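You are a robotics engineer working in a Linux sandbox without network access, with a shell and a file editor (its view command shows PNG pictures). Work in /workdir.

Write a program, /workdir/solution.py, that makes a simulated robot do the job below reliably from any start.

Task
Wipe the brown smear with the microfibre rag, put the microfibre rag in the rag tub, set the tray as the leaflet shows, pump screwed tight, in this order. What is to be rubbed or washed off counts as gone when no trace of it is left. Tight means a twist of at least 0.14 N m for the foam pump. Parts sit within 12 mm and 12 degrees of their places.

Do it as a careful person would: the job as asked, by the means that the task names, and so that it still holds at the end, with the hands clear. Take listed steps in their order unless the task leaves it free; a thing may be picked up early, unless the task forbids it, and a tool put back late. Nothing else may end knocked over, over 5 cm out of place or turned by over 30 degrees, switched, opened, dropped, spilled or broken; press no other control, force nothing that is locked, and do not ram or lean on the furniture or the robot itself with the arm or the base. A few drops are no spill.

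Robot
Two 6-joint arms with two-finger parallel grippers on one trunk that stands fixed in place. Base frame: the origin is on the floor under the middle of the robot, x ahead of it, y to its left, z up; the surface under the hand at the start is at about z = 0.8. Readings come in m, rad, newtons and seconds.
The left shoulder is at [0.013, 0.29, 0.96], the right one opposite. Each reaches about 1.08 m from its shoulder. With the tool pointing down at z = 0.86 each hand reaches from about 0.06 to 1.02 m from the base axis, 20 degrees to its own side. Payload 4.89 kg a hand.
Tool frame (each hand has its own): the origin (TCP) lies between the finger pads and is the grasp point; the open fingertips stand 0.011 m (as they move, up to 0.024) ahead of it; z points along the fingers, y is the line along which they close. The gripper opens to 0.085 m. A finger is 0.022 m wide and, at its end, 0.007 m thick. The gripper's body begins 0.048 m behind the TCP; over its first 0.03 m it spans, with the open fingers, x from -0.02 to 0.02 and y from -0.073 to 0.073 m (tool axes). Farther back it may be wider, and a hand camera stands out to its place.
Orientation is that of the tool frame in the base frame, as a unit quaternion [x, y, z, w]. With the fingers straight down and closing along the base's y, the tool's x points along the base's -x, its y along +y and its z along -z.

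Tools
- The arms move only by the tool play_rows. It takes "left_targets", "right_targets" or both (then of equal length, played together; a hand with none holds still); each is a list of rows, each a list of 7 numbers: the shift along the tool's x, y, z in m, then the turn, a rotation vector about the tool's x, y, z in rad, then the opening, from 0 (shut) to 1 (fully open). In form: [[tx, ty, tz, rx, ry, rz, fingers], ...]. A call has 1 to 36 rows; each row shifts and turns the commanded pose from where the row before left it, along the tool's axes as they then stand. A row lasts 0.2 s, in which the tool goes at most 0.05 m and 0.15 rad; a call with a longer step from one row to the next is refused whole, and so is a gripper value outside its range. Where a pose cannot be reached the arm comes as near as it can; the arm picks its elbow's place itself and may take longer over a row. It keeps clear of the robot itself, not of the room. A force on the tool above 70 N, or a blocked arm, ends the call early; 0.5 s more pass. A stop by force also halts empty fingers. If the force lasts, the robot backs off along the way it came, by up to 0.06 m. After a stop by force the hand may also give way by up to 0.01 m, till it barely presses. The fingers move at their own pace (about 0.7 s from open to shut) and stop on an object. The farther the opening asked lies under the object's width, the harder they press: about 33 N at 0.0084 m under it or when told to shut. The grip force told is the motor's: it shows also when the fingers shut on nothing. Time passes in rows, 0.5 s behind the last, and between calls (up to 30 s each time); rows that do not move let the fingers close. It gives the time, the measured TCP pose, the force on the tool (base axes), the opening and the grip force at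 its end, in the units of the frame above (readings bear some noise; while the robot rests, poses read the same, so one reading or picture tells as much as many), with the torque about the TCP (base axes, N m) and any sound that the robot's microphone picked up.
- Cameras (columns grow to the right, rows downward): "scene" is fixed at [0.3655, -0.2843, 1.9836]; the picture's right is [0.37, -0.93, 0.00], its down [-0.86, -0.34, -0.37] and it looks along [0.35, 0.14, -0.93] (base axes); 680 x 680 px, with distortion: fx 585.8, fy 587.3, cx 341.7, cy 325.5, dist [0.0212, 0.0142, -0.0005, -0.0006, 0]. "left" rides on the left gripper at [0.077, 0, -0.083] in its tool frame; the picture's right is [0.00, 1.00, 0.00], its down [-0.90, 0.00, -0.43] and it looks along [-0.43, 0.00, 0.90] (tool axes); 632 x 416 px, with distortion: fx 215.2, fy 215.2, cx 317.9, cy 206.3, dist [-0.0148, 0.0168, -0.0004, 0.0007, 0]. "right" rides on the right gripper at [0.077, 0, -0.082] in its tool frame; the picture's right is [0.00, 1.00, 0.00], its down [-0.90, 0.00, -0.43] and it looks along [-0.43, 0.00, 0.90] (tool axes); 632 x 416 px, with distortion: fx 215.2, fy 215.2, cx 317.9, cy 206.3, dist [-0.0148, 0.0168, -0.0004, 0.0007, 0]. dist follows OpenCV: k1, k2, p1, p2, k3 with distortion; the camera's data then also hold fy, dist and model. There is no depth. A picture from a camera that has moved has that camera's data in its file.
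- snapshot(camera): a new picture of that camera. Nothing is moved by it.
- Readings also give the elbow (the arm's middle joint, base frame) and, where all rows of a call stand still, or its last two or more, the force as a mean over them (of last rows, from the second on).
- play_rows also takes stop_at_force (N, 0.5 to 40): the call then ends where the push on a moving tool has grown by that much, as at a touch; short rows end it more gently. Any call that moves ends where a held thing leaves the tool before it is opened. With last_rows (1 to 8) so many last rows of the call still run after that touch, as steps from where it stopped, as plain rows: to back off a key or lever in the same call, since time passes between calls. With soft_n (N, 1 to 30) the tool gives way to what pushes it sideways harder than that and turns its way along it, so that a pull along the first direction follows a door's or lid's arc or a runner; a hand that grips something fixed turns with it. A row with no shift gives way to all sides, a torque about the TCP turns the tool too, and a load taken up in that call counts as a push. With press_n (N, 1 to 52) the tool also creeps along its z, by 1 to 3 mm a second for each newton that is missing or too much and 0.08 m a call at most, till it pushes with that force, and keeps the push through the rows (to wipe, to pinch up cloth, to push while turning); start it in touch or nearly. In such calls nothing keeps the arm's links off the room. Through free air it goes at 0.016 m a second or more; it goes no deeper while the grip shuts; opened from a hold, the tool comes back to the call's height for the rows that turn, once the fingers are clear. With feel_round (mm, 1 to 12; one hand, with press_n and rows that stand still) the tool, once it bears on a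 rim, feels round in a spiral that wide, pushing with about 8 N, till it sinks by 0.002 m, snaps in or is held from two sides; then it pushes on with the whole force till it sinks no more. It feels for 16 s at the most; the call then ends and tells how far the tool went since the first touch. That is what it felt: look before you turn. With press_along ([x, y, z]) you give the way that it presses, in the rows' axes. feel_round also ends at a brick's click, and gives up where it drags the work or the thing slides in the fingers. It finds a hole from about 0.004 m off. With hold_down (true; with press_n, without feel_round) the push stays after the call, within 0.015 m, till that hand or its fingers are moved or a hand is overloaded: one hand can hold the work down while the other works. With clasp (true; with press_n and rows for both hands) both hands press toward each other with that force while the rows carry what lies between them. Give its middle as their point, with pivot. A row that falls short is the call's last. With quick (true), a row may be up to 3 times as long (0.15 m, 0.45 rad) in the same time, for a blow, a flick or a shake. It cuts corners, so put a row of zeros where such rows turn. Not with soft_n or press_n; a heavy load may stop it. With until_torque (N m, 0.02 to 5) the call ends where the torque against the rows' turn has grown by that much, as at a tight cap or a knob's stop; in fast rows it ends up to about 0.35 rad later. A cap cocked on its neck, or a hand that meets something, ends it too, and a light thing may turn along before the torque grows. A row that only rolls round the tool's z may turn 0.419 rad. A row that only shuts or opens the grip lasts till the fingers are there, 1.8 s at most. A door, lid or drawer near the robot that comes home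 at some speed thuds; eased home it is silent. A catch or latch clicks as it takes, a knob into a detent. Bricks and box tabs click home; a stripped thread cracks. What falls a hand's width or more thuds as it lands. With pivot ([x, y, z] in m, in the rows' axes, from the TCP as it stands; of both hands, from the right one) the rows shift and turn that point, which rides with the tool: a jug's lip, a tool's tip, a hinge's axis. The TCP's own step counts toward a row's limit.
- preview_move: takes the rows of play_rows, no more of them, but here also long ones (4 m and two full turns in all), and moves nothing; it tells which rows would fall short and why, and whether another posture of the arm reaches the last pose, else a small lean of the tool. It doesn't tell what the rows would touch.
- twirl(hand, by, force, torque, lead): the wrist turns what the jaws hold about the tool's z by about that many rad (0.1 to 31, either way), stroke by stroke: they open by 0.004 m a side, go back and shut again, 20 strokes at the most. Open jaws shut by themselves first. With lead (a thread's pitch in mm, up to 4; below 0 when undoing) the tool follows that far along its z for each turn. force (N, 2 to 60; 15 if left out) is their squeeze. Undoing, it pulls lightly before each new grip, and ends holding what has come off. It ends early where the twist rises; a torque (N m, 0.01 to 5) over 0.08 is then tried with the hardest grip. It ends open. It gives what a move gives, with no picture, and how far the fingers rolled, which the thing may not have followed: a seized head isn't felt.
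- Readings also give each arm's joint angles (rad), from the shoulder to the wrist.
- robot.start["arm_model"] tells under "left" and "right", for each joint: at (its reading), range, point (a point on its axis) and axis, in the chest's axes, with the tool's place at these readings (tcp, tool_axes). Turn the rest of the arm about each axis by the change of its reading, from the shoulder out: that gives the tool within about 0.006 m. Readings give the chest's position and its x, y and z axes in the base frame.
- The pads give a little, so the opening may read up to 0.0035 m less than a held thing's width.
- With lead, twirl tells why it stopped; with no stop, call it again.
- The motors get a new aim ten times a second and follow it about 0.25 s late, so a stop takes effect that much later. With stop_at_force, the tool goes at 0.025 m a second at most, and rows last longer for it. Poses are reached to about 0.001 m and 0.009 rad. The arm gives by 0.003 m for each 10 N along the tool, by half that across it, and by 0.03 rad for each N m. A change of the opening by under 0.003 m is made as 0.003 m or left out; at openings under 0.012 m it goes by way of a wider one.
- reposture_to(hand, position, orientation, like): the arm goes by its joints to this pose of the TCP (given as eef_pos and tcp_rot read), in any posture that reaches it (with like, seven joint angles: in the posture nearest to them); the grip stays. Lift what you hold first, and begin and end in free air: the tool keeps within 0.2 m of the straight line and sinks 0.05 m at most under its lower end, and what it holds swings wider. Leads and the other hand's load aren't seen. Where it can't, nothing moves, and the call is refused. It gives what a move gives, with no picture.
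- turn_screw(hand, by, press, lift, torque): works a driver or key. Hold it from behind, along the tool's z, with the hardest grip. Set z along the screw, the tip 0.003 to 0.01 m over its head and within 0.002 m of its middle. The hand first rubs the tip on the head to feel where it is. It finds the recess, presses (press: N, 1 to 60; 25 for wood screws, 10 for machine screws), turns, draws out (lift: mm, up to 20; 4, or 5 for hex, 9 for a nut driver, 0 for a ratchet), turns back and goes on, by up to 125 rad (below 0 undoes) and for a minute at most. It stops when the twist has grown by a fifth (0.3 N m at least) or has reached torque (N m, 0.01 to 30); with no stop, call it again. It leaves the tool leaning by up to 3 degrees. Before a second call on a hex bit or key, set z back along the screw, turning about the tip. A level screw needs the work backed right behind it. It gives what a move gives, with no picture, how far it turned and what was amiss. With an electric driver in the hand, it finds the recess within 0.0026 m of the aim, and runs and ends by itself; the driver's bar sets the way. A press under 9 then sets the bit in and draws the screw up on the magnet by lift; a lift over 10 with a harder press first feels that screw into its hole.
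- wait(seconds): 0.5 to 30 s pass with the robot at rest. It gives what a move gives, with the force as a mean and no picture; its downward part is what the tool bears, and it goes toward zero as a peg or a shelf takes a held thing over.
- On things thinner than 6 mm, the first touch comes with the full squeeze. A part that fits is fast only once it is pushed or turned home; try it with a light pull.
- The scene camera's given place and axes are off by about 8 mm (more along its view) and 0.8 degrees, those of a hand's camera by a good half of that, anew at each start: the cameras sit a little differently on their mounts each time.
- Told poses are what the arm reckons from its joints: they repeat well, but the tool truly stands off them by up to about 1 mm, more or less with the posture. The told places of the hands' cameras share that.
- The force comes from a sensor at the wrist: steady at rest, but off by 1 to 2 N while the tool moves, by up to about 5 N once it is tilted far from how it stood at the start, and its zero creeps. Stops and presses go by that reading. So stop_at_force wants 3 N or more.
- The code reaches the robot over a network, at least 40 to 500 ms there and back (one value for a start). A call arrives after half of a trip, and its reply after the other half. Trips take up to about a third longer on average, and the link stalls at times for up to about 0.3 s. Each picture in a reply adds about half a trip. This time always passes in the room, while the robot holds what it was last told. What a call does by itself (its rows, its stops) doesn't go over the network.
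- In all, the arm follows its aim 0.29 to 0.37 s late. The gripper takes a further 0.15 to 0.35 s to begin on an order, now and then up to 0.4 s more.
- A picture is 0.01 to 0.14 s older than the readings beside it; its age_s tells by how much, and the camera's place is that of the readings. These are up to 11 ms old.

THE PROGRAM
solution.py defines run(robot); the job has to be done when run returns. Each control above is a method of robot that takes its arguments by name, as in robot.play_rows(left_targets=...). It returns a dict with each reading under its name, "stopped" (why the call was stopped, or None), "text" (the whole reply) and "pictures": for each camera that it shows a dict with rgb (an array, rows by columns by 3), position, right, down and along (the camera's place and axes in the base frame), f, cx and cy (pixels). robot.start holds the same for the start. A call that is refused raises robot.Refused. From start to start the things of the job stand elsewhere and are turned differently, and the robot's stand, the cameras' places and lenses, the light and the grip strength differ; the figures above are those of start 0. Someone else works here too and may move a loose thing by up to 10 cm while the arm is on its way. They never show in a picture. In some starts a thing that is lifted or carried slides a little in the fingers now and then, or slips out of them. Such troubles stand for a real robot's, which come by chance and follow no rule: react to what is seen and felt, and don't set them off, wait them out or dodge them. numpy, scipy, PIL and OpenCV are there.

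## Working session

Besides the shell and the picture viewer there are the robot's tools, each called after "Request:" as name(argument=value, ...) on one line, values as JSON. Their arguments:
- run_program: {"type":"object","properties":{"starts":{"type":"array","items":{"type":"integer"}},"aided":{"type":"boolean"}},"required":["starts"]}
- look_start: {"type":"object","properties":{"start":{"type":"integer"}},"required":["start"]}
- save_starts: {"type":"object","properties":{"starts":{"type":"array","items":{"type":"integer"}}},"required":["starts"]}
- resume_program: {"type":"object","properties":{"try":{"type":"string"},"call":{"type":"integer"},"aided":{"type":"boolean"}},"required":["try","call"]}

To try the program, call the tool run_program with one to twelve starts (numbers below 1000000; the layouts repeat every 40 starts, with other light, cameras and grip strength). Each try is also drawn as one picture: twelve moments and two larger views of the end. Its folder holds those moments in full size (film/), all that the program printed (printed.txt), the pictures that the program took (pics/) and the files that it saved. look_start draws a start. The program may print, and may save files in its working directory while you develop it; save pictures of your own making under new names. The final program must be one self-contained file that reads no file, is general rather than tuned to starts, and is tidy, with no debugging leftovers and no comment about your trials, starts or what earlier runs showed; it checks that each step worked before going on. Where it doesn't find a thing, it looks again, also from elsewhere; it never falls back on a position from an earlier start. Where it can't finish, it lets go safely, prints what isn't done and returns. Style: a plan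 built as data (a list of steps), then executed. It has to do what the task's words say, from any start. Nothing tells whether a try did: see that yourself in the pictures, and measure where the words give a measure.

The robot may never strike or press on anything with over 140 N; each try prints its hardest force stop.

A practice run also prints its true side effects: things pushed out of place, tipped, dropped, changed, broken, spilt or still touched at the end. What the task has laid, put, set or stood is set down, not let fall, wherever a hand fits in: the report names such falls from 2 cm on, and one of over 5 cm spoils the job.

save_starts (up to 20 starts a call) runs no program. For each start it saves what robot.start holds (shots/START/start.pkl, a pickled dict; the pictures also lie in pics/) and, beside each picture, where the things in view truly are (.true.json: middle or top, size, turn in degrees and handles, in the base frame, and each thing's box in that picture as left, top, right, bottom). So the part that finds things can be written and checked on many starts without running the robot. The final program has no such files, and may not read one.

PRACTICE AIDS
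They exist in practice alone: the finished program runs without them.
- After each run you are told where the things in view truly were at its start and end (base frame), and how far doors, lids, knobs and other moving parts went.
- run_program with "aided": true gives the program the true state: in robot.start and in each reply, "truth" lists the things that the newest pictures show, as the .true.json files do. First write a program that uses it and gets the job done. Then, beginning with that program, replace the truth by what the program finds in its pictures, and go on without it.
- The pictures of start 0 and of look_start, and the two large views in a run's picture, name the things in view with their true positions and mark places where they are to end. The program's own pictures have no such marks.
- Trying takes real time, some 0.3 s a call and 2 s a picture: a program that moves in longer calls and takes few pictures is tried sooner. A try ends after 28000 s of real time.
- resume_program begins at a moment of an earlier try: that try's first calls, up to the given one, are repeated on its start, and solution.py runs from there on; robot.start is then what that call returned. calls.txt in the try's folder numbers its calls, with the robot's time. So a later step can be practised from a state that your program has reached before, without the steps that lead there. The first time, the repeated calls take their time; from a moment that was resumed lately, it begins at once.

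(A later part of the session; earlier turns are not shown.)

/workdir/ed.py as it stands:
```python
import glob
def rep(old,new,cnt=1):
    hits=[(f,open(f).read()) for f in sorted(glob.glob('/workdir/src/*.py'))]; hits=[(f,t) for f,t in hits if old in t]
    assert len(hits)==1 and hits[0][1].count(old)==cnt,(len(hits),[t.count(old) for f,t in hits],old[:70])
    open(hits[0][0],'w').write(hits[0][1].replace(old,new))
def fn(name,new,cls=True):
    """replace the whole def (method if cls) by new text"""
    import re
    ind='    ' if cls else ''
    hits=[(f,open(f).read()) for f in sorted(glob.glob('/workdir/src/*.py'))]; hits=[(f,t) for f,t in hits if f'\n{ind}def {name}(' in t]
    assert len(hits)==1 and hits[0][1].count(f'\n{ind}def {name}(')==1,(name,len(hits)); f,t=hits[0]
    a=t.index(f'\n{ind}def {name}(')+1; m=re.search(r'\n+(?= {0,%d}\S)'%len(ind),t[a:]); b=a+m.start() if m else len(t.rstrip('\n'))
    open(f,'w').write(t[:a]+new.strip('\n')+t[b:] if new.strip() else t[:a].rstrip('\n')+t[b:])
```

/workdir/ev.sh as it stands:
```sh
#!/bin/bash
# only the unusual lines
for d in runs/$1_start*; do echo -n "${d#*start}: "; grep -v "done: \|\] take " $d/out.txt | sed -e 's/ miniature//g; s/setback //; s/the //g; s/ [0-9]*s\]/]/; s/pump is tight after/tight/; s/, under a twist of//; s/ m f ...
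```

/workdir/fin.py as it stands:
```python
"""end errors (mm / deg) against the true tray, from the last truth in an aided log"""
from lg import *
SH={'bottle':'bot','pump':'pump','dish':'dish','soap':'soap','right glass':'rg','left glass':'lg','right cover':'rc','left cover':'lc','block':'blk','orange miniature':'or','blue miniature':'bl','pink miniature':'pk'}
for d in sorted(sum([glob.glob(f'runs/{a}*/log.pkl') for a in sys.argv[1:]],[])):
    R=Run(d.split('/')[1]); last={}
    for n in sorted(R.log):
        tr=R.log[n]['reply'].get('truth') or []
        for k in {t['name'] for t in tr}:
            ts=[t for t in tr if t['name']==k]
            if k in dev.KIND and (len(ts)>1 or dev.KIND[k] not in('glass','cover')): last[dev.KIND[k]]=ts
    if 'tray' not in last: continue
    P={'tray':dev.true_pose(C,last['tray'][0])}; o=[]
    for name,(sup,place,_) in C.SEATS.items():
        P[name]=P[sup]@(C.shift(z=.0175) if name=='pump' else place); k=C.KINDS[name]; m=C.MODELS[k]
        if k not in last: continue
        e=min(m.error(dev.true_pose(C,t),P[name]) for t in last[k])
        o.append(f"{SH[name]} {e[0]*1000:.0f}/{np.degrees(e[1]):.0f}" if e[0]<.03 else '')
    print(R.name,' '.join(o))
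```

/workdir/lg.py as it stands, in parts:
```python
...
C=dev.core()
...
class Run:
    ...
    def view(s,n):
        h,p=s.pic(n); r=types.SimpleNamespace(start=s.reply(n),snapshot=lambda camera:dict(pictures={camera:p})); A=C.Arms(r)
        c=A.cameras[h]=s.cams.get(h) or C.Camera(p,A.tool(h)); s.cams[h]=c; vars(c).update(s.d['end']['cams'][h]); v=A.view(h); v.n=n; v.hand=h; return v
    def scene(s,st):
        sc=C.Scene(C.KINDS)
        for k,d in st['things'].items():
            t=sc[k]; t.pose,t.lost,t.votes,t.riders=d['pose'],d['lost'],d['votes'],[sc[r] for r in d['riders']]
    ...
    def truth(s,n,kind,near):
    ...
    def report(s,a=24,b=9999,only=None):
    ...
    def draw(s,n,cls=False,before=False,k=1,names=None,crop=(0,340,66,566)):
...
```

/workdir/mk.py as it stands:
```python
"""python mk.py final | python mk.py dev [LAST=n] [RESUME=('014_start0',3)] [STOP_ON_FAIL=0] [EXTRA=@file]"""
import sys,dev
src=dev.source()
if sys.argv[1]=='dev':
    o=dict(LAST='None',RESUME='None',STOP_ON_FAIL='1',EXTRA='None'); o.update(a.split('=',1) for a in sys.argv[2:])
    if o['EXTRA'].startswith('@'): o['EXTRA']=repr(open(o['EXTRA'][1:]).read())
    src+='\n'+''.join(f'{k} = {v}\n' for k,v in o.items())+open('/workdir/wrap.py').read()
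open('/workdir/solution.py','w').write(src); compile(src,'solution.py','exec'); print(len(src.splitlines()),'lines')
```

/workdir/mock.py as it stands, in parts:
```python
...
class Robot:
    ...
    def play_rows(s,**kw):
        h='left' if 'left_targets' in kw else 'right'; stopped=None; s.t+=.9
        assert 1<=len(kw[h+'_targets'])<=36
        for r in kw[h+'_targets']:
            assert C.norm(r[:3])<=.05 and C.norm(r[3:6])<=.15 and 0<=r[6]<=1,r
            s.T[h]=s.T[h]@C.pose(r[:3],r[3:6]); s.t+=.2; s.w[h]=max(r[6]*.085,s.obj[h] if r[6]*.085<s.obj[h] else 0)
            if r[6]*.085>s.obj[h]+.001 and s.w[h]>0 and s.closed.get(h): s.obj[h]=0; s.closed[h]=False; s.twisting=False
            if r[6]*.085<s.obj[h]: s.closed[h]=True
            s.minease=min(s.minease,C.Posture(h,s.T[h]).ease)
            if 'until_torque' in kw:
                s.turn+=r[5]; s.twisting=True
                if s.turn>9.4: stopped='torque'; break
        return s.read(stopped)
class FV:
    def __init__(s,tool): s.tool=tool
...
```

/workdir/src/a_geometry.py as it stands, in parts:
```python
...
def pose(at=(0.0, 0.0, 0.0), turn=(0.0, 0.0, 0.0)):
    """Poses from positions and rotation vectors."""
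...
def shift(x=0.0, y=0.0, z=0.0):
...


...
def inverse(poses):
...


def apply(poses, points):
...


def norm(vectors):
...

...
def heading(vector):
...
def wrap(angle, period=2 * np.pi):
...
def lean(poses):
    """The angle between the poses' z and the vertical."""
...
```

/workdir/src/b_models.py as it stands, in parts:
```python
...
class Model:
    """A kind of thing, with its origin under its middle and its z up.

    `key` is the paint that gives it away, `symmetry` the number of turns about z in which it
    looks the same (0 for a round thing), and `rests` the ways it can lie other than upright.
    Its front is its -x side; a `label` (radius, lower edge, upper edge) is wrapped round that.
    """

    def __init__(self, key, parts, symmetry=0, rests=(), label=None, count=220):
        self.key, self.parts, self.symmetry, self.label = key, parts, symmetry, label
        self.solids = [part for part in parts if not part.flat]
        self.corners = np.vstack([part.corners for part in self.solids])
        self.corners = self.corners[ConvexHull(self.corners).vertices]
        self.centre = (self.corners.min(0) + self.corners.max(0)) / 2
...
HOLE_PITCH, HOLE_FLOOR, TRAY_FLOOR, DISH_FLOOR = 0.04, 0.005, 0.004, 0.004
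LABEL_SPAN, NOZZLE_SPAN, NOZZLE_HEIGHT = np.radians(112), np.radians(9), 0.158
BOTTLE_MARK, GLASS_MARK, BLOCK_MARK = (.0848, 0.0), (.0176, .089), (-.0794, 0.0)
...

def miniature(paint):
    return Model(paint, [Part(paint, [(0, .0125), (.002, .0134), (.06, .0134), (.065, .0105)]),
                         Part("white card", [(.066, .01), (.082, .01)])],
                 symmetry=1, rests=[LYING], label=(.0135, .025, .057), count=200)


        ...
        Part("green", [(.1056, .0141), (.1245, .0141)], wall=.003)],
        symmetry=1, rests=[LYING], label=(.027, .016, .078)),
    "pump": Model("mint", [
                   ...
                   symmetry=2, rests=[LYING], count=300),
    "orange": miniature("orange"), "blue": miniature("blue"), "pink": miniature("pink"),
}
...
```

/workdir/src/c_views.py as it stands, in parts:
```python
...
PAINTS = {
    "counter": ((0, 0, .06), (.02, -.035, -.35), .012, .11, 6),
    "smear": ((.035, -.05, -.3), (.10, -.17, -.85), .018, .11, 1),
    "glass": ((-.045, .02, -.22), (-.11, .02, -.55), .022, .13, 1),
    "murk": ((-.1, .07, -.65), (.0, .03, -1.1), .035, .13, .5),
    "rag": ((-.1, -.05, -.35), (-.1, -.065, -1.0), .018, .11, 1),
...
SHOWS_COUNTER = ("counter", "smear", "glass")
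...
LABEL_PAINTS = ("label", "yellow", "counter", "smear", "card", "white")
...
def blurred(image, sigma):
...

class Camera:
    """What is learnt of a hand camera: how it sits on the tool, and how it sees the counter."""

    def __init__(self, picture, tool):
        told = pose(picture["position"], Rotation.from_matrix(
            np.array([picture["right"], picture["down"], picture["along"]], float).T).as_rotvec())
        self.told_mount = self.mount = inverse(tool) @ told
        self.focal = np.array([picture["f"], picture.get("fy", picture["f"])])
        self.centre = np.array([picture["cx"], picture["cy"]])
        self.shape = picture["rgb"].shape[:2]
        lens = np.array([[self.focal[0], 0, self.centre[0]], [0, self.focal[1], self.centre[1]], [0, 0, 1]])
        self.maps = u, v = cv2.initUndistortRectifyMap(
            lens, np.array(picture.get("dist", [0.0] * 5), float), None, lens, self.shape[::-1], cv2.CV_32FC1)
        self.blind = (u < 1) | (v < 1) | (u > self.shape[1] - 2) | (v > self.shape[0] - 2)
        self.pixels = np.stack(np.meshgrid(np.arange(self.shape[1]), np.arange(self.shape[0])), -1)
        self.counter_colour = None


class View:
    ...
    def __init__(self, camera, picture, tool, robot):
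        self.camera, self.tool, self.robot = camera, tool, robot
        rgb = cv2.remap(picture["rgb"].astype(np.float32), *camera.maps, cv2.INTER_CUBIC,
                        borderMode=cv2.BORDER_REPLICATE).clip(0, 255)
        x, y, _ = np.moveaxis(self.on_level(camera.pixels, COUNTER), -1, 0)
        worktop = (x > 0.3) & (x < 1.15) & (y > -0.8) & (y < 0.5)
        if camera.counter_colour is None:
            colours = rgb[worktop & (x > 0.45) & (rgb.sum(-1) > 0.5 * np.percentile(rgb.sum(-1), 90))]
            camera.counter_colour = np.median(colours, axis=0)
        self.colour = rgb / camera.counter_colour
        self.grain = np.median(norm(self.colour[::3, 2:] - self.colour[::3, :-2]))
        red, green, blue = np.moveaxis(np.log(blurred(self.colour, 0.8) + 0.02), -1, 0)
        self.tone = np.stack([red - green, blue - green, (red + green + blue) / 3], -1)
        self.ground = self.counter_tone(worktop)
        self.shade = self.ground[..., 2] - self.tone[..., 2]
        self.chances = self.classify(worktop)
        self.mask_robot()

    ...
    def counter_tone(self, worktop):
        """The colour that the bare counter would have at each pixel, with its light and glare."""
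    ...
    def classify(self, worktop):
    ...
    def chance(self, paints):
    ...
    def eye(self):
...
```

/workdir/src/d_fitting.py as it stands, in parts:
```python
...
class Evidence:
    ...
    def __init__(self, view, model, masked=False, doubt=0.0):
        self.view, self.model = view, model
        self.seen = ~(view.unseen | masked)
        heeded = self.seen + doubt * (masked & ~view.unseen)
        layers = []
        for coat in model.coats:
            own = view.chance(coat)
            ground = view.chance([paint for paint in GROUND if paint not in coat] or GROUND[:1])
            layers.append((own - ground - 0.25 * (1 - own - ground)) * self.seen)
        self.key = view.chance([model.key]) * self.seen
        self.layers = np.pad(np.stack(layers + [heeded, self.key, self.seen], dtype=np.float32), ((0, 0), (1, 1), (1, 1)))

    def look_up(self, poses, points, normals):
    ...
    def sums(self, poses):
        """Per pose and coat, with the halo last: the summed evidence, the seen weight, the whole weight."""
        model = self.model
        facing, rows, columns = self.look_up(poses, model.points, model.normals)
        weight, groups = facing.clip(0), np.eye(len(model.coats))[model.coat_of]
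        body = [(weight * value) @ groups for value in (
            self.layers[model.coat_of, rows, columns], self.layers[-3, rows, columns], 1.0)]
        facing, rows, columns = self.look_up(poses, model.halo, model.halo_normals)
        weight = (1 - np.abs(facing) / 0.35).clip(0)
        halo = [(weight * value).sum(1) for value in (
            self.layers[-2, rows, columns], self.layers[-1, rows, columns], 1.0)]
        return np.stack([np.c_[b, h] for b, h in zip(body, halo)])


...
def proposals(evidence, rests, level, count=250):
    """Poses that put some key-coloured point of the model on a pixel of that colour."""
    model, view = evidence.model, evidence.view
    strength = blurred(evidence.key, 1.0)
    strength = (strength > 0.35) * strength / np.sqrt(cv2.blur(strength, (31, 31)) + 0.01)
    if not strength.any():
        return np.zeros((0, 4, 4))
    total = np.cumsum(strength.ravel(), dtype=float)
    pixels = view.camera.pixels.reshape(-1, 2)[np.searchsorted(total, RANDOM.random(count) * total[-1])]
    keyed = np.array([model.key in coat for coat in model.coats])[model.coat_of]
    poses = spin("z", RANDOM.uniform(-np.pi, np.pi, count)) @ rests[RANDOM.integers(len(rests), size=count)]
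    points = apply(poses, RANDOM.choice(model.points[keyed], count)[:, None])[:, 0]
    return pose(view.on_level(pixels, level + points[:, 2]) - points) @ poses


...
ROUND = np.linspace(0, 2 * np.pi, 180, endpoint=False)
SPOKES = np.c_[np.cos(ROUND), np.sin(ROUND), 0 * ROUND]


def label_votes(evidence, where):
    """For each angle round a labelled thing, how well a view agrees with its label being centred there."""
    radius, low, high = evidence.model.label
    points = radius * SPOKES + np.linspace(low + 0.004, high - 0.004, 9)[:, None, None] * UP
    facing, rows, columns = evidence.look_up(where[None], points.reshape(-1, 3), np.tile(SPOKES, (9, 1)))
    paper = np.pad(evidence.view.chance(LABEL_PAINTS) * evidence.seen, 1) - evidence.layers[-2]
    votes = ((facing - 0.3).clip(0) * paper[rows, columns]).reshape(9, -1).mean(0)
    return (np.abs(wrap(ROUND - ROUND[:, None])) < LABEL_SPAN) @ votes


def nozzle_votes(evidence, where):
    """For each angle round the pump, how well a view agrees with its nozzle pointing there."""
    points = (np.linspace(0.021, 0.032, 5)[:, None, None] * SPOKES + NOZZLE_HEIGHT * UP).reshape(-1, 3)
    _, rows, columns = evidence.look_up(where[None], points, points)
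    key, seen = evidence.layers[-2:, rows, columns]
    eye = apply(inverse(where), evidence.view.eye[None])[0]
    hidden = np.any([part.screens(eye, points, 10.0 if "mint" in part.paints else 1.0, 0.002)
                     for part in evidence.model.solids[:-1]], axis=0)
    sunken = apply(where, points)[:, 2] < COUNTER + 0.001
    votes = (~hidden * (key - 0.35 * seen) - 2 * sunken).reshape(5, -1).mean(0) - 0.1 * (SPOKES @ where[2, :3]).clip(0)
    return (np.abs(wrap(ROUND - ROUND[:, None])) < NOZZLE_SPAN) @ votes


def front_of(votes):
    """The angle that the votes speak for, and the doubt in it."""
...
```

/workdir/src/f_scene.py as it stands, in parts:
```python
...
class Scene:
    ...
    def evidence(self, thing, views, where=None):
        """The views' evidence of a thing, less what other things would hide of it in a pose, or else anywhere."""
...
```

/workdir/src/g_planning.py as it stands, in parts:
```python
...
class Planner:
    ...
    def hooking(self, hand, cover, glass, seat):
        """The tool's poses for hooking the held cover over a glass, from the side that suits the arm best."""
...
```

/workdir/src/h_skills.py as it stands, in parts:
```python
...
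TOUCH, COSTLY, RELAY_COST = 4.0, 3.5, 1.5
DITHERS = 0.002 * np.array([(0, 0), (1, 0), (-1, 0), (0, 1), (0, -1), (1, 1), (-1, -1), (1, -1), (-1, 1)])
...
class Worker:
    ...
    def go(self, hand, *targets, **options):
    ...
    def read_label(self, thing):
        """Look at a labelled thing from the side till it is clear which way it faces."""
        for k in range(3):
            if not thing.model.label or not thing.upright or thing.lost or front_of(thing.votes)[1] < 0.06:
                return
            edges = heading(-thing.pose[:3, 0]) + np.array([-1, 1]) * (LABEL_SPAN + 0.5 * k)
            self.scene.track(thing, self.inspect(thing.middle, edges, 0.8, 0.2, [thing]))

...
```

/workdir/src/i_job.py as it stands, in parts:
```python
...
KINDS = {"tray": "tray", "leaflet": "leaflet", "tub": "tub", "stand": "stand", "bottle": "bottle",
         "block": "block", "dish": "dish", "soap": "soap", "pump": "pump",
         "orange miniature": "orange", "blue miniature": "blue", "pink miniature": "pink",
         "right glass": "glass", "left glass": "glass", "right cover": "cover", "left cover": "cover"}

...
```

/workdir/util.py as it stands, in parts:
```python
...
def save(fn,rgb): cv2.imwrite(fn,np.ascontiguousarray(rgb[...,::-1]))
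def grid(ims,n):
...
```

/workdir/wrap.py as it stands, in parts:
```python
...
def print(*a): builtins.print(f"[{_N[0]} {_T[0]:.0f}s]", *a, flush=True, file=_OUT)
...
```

```bash
cd /workdir; export OMP_NUM_THREADS=1; grep -n "\.tone\|\.ground\b\|\.shade" src/*.py | cut -c1-150; cat > t21.py <<'E'
from lg import *
import collections
res=collections.defaultdict(list)
for s in sys.argv[1:]:
    R=Run(f'024_start{s}')
    for e in R.ev:
        if e['what']!='track' or C.KINDS[e['thing']] not in('orange','blue','pink','bottle') or not e['out']: continue
        k=C.KINDS[e['thing']]; T=R.truth(e['n'],k,e['after'])
        if T is None or R.log[e['n']]['name']!='snapshot' or C.lean(e['after'])>.1: continue
        v=R.view(e['n']); sc=R.scene(e['state']); t=sc[e['thing']]; W=T.copy(); W[:3,3]=e['after'][:3,3]; t.pose=W
        d=v.eye-t.middle
        if C.norm(d)>.33: continue
        ev=sc.evidence(t,[v],W)[0]; votes=C.label_votes(ev,W); a,doubt=C.front_of(votes*(.2/C.norm(d))**2)
        side=C.wrap(C.heading(C.apply(C.inverse(W),v.eye[None])[0])-np.pi)
        if doubt<.15 and .6<abs(side)<2.9: res[k].append(np.degrees(C.wrap(a-np.pi))*np.sign(side))
for k,x in res.items(): x=np.array(x); print(k,len(x),'mean outward %.1f sd %.1f'%(x.mean(),x.std()),np.sort(x).round())
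E
python t21.py 1004 1008 1011 1013 1014 1015 1016 1018 1019 1020 1023
```

```text
src/c_views.py:81:        self.tone = np.stack([red - green, blue - green, (red + green + blue) / 3], -1)
src/c_views.py:82:        self.ground = self.counter_tone(worktop)
src/c_views.py:83:        self.shade = self.ground[..., 2] - self.tone[..., 2]
src/c_views.py:98:        tone, worktop = self.tone[::4, ::4], worktop[::4, ::4]
src/c_views.py:114:        plain = worktop & (np.abs(self.tone - self.ground).max(-1) < 0.08)
src/c_views.py:115:        rough = self.tone[..., 1] - blurred(self.tone[..., 1], 3.0)
src/c_views.py:117:        noise = (grain * np.exp(-self.tone[..., 2])) ** 2
src/c_views.py:118:        planes = {True: cv2.split(self.tone - self.ground), False: cv2.split(self.tone)}
src/f_scene.py:125:        dark, seen = self.plan_view(views, lambda view: view.shade.clip(0, 0.4) * view.chance(GROUND), but=())
src/f_scene.py:136:        shade = view.shade.clip(0)
src/f_scene.py:147:            light, seen = self.plan_view([view], lambda view: np.ascontiguousarray(view.tone[..., 2]))
bottle 10 mean outward -2.4 sd 0.8 [-4. -4. -2. -2. -2. -2. -2. -2. -2. -2.]
orange 11 mean outward 3.6 sd 0.8 [2. 2. 4. 4. 4. 4. 4. 4. 4. 4. 4.]
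blue 13 mean outward 1.7 sd 1.3 [ 0. -0. -0.  0.  2.  2.  2.  2.  2.  2.  2.  4.  4.]
pink 10 mean outward -0.6 sd 1.3 [-4. -2. -0. -0. -0.  0. -0. -0. -0. -0.]
```

```bash
cd /workdir; export OMP_NUM_THREADS=1; cat > e1.py <<'E'
from ed import *
rep('''a `label` (radius, lower edge, upper edge) is wrapped round that.''','''a `label` (radius, lower edge, upper edge, degrees to either side) is wrapped round that.''')
rep('''LABEL_SPAN, NOZZLE_SPAN, NOZZLE_HEIGHT = np.radians(112), np.radians(9), 0.158''','''NOZZLE_SPAN, NOZZLE_HEIGHT = np.radians(9), 0.158''')
rep('''def miniature(paint):''','''def miniature(paint, label_span):''')
rep('''label=(.0135, .025, .057), count=200)''','''label=(.0135, .025, .057, label_span), count=200)''')
rep('''label=(.027, .016, .078)),''','''label=(.027, .016, .078, 109.5)),''')
rep('''miniature("orange"), "blue": miniature("blue"), "pink": miniature("pink"),''','''miniature("orange", 115.5), "blue": miniature("blue", 113.5), "pink": miniature("pink", 111.5),''')
rep('''    radius, low, high = evidence.model.label''','''    radius, low, high, span = evidence.model.label''')
rep('''    return (np.abs(wrap(ROUND - ROUND[:, None])) < LABEL_SPAN) @ votes''','''    return ((np.radians(span) - APART) / ROUND[1] + 0.5).clip(0, 1) @ votes''')
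rep('''    return (np.abs(wrap(ROUND - ROUND[:, None])) < NOZZLE_SPAN) @ votes''','''    return (APART < NOZZLE_SPAN) @ votes''')
rep('''SPOKES = np.c_[np.cos(ROUND), np.sin(ROUND), 0 * ROUND]
''','''SPOKES = np.c_[np.cos(ROUND), np.sin(ROUND), 0 * ROUND]
APART = np.abs(wrap(ROUND - ROUND[:, None]))
''')
rep('''(LABEL_SPAN + 0.5 * k)''','''(np.radians(thing.model.label[3]) + 0.5 * k)''')
rep('''        self.tone = np.stack([red - green, blue - green, (red + green + blue) / 3], -1)
        self.ground = self.counter_tone(worktop)
        self.shade = self.ground[..., 2] - self.tone[..., 2]
        self.chances = self.classify(worktop)
''','''        self.light = (red + green + blue) / 3
        tone = np.stack([red - green, blue - green, self.light], -1)
        ground = counter_tone(tone, worktop)
        self.shade = ground[..., 2] - self.light
        self.chances = paint_chances(tone, ground, worktop)
''')
rep('''lambda view: np.ascontiguousarray(view.tone[..., 2]))''','''lambda view: view.light)''')
fn('counter_tone',''); fn('classify','')
rep('''class Camera:
''','''def counter_tone(tone, worktop):
    """The colour that the bare counter would have at each pixel, with its light and glare."""
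    size, tone, worktop = worktop.shape[::-1], tone[::4, ::4], worktop[::4, ::4]
    a, b, light = np.moveaxis(tone, -1, 0)
    bare = (worktop & (np.abs(a + 0.15 * b) < 0.025) & (light > -0.5)
            & (np.abs(b - 0.1 * light - 0.2 * np.maximum(light - 0.1, 0)) < 0.035))
    bare &= cv2.morphologyEx(np.ascontiguousarray(light), cv2.MORPH_GRADIENT, np.ones((3, 3))) < 0.2
    count, patches = cv2.connectedComponents(bare.astype(np.uint8), connectivity=4)
    yellowish = np.bincount(patches.ravel(), (b < 0.035).ravel(), count) / np.bincount(patches.ravel()).clip(1)
    bare &= yellowish[patches] > 0.2
    for slack in (0.12, 0.07, 0.07):
        weight = bare.astype(np.float32)[..., None]
        near, far = ((blurred(tone * weight, sigma), blurred(weight, sigma)[..., None]) for sigma in (4, 16))
        ground = (near[0] + 0.1 * far[0]) / (near[1] + 0.1 * far[1] + 1e-5)
        bare &= light > ground[..., 2] - slack
    return cv2.resize(ground, size, interpolation=cv2.INTER_LINEAR)


def paint_chances(tone, ground, worktop):
    """For each paint, the chance (0 to 255) that a pixel shows it."""
    plain = worktop & (np.abs(tone - ground).max(-1) < 0.08)
    rough = tone[..., 1] - blurred(tone[..., 1], 3.0)
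    grain = 1.6 * np.median(np.abs(rough[plain])) if plain.any() else 0.01
    noise = (grain * np.exp(-tone[..., 2])) ** 2
    planes = {True: cv2.split(tone - ground), False: cv2.split(tone)}
    likely = {}
    for name, (lit, shaded, scatter, light_scatter, share) in PAINTS.items():
        scale = np.array([1.25, 1.0, scatter / light_scatter])
        way = (np.array(shaded) - lit) * scale
        off = [(plane - start) * float(s) for plane, start, s in zip(planes[name in SHOWS_COUNTER], lit, scale)]
        along = sum(o * float(w) for o, w in zip(off, way / (way @ way))).clip(0, 1)
        variance = noise + scatter ** 2
        miss = 1 + sum((o - along * float(w)) ** 2 for o, w in zip(off, way)) / (8 * variance)
        miss *= miss
        likely[name] = share / (variance * miss * miss * miss)
    total = sum(likely.values()) + 1.5
    return {name: (value / total * 255).astype(np.uint8) for name, value in likely.items()}


class Camera:
''')
rep('''        self.key = view.chance([model.key]) * self.seen
        self.layers = np.pad(np.stack(layers + [heeded, self.key, self.seen], dtype=np.float32), ((0, 0), (1, 1), (1, 1)))
''','''        layers += [heeded, view.chance([model.key]) * self.seen, self.seen]
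        self.layers = np.pad(np.stack(layers, dtype=np.float16), ((0, 0), (1, 1), (1, 1)))
''')
rep('''    strength = blurred(evidence.key, 1.0)''','''    strength = blurred(view.chance([model.key]) * evidence.seen, 1.0)''')
E
python e1.py; python t20.py 024_start1011;  python t21.py 1004 1008 1011 1013 1014 1015 | cut -c1-60; cat > t17.py <<'E'
from lg import *
R=Run('024_start1023'); R.report(240,275,only=['left glass','left cover'])
save('v/a.png',grid([R.draw(n,before=True,k=1.3,crop=(60,340,140,490)) for n in range(248,272) if R.log[n]['name']=='snapshot'][:6],3))
E
python t17.py
```

```text
start 125
view  0.2s 125 -> 186
view  0.2s 186 -> 205
locate the tray 1.8s 252 -> 253
locate the leaflet 2.0s 253 -> 253
calibrate  1.3s 300 -> 300
locate the leaflet 3.4s 300 -> 310
locate the tub 1.5s 310 -> 310
locate the stand 6.6s 310 -> 310
locate the bottle 1.7s 310 -> 310
locate the block 2.0s 310 -> 310
locate the dish 1.4s 310 -> 310
locate the soap 1.3s 310 -> 310
locate the pump 4.1s 310 -> 331
locate the orange miniature 1.2s 331 -> 331
locate the blue miniature 1.3s 331 -> 331
locate the pink miniature 1.4s 331 -> 331
locate the right glass 1.5s 331 -> 331
locate the left glass 1.8s 331 -> 331
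locate the right cover 1.7s 331 -> 331
locate the left cover 1.6s 331 -> 331
end 331 43.08981307
bottle 5 mean outward -0.8 sd 1.0 [-2. -2. -0. -0. -0.]
orange 6 mean outward 0.0 sd 0.0 [-0. -0.  0.  0. -0.  0.]
blue 8 mean outward 0.5 sd 1.3 [-2. -0.  0. -0.  0.  2.  2. 
pink 5 mean outward 0.0 sd 1.3 [-2. -0. -0. -0.  2.]
249 rack left cove | 0.6,-0.2,0.0 0d -> 0.7,-0.5,0.0 0d 
254 hand left cove | 0.1,0.2,-0.3 0d -> 0.2,0.6,-0.3 0d 
256 hand left cove | 0.5,0.8,0.3 0d -> 0.5,0.8,0.3 0d 
256 rack left glas | 0.2,1.9,-0.5 0d -> 0.2,1.9,-0.5 0d LOST
258 hand left cove | 0.8,0.1,-0.9 0d -> 0.8,0.0,-0.9 0d 
263 rack left cove | 1.0,-0.0,0.0 0d -> 0.3,-0.3,0.0 0d 
266 rack left glas | 0.2,1.9,-0.5 0d -> 0.7,0.6,-0.5 0d 
270 cate left glas | 0.7,0.6,-0.5 0d -> 0.8,0.3,-0.5 0d 
272 rack left cove | 0.3,-0.3,0.0 0d -> 0.1,-0.4,0.0 0d 
```

View /workdir/v/a.png

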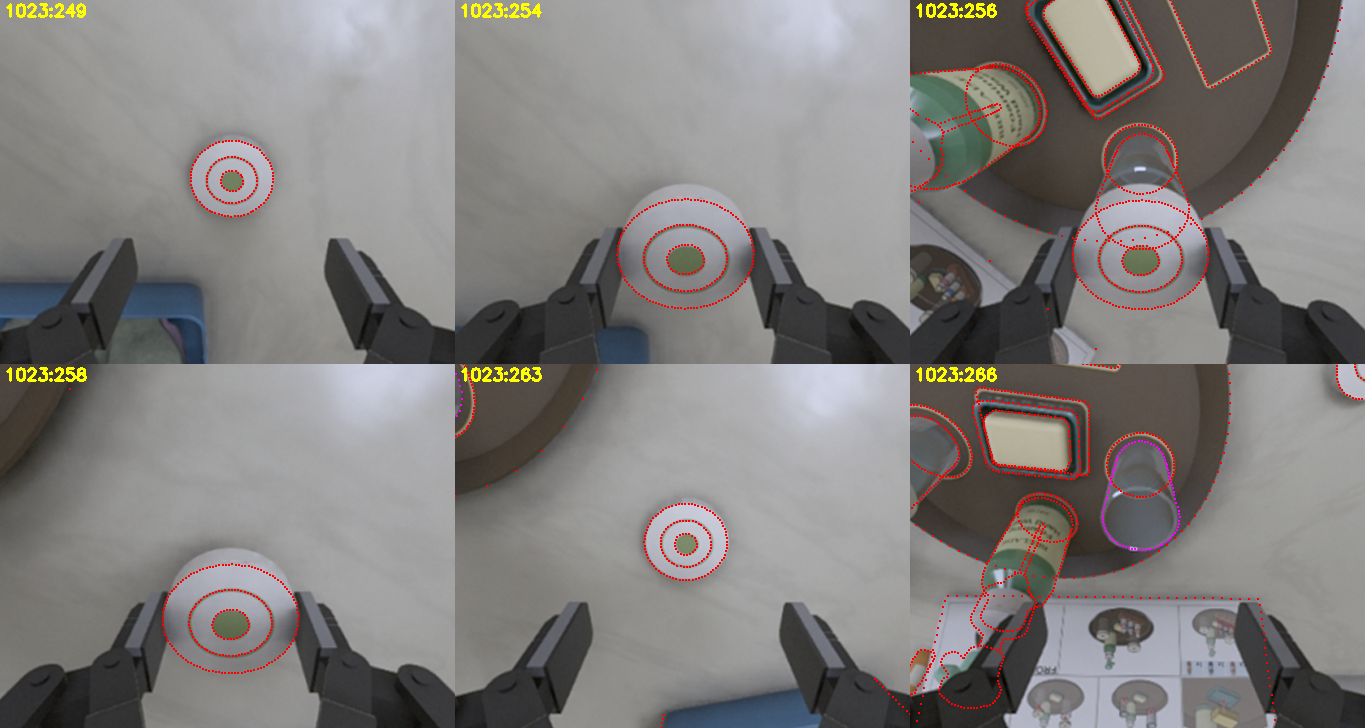

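```bash
cd /workdir; export OMP_NUM_THREADS=1; cat > e1.py <<'E'
from ed import *
rep('''        self.layers = np.pad(np.stack(layers, dtype=np.float16), ((0, 0), (1, 1), (1, 1)))
''','''        self.percents = np.pad([(100 * layer).astype(np.int8) for layer in layers], ((0, 0), (1, 1), (1, 1)))

    def read(self, layers, rows, columns):
        """The evidence of a coat, or else whether a pixel is heeded (-3), key-coloured (-2) or seen (-1)."""
        return self.percents[layers, rows, columns] / 100
''')
rep('''            self.layers[model.coat_of, rows, columns], self.layers[-3, rows, columns], 1.0)]''','''            self.read(model.coat_of, rows, columns), self.read(-3, rows, columns), 1.0)]''')
rep('''        halo = [(weight * value).sum(1) for value in (
            self.layers[-2, rows, columns], self.layers[-1, rows, columns], 1.0)]''','''        halo = [(weight * value).sum(1) for value in (self.read(-2, rows, columns), self.read(-1, rows, columns), 1.0)]''')
rep('''    paper = np.pad(evidence.view.chance(LABEL_PAINTS) * evidence.seen, 1) - evidence.layers[-2]
    votes = ((facing - 0.3).clip(0) * paper[rows, columns]).reshape(9, -1).mean(0)''','''    paper = np.pad(evidence.view.chance(LABEL_PAINTS) * evidence.seen, 1)[rows, columns]
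    votes = ((facing - 0.3).clip(0) * (paper - evidence.read(-2, rows, columns))).reshape(9, -1).mean(0)''')
rep('''    key, seen = evidence.layers[-2:, rows, columns]''','''    key, seen = evidence.read(slice(-2, None), rows, columns)''')
E
python e1.py; grep -n "\.layers" src/*.py; python t20.py 024_start1011 | tail -4; cat > t22.py <<'E'
from lg import *
import collections
cnt=collections.Counter()
for d in sorted(glob.glob('runs/02[1-4]*/log.pkl')):
    R=Run(d.split('/')[1]); held={e['n']:e['state']['job']['held'] for e in R.ev}
    for n,l in R.log.items():
        if 'stop_at_force' in l['kw'] and n+1 in R.log:
            k=[a for a in l['kw'] if 'targets' in a][0]; nx=R.log[n+1]['kw'].get(k)
            h=held[max(m for m in held if m<n)]
            if h and nx and len(nx)==1 and nx[0][6]>l['kw'][k][-1][6]+.01:
                cnt[C.KINDS[h],bool(l['reply']['stopped'])]+=1
                if not l['reply']['stopped']: print(R.name,n,h)
print(sorted(cnt.items()))
E
python t22.py
```

```text
locate the stand 5.1s 302 -> 302
locate the block 1.4s 302 -> 302
locate the pump 2.8s 302 -> 317
end 318 35.812366703
021_start22 165 pump
[(('block', True), 22), (('blue', True), 20), (('bottle', True), 44), (('cover', True), 78), (('dish', True), 21), (('glass', True), 55), (('orange', True), 21), (('pink', True), 20), (('pump', False), 1), (('pump', True), 29), (('soap', True), 21)]
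```

```bash
cd /workdir; export OMP_NUM_THREADS=1; cat > e1.py <<'E'
from ed import *
fn('lower','''
    def lower(self, goal, where):
        """Lower the held thing till it bears, trying round its place if it catches. Says whether it is down."""
        hand, thing, tool = self.hand, self.held, where @ inverse(self.grip)
        hooked = thing.kind == "cover" and goal.support
        if hooked:
            first, *rest = self.planner.hooking(hand, thing, goal.support, where)
            self.go(hand, first, pace=0.012)
            self.go(hand, *rest, pace=0.002, stop_at_force=2 * TOUCH)
            self.go(hand, shift(z=0.004) @ tool, pace=0.002, stop_at_force=TOUCH)
        else:
            self.go(hand, shift(z=goal.rise - 0.005) @ tool, shift(z=goal.sink + 0.008) @ tool, pace=0.012)
        for k, dither in enumerate(DITHERS if goal.sink and not hooked else DITHERS[:1]):
            height = thing.pose[2, 3] - where[2, 3] + 0.005
            if k:
                self.go(hand, shift(z=0.005) @ self.arms.tool(hand), shift(*dither, height) @ tool, pace=0.005)
            pace = 0.002 + max(height - 0.025, 0) / 40
            if not self.go(hand, shift(*dither, -0.014) @ tool, pace=pace, stop_at_force=TOUCH) and goal.support:
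                print(f"nothing bears {thing} at its place")
                break
            if thing.pose[2, 3] - where[2, 3] < (0.006 if goal.sink else 0.012 if goal.support else 0.03):
                return True
            print(f"{thing} has caught {thing.pose[2, 3] - where[2, 3]:.3f} m above its place")
        self.go(hand, shift(z=goal.rise) @ tool, pace=0.015)
        return False
''')
E
python e1.py; python - <<'E'
t=open('/workdir/mock.py').read()
if 'stopped=\'touch\'' not in t:
    t=t.replace("        return s.read(stopped)\nclass FV","        if 'stop_at_force' in kw and s.closed.get(h) and s.obj[h]!=.007: stopped='touch'\n        return s.read(stopped)\nclass FV")
    open('/workdir/mock.py','w').write(t)
E
python mock.py '[0,7]'; python mk.py dev STOP_ON_FAIL=1
```

```text
0 626s cpu 26 ease 0.0 bottle@0.08
7 615s cpu 26 ease 0.4 bottle@0.08
2263 lines
```

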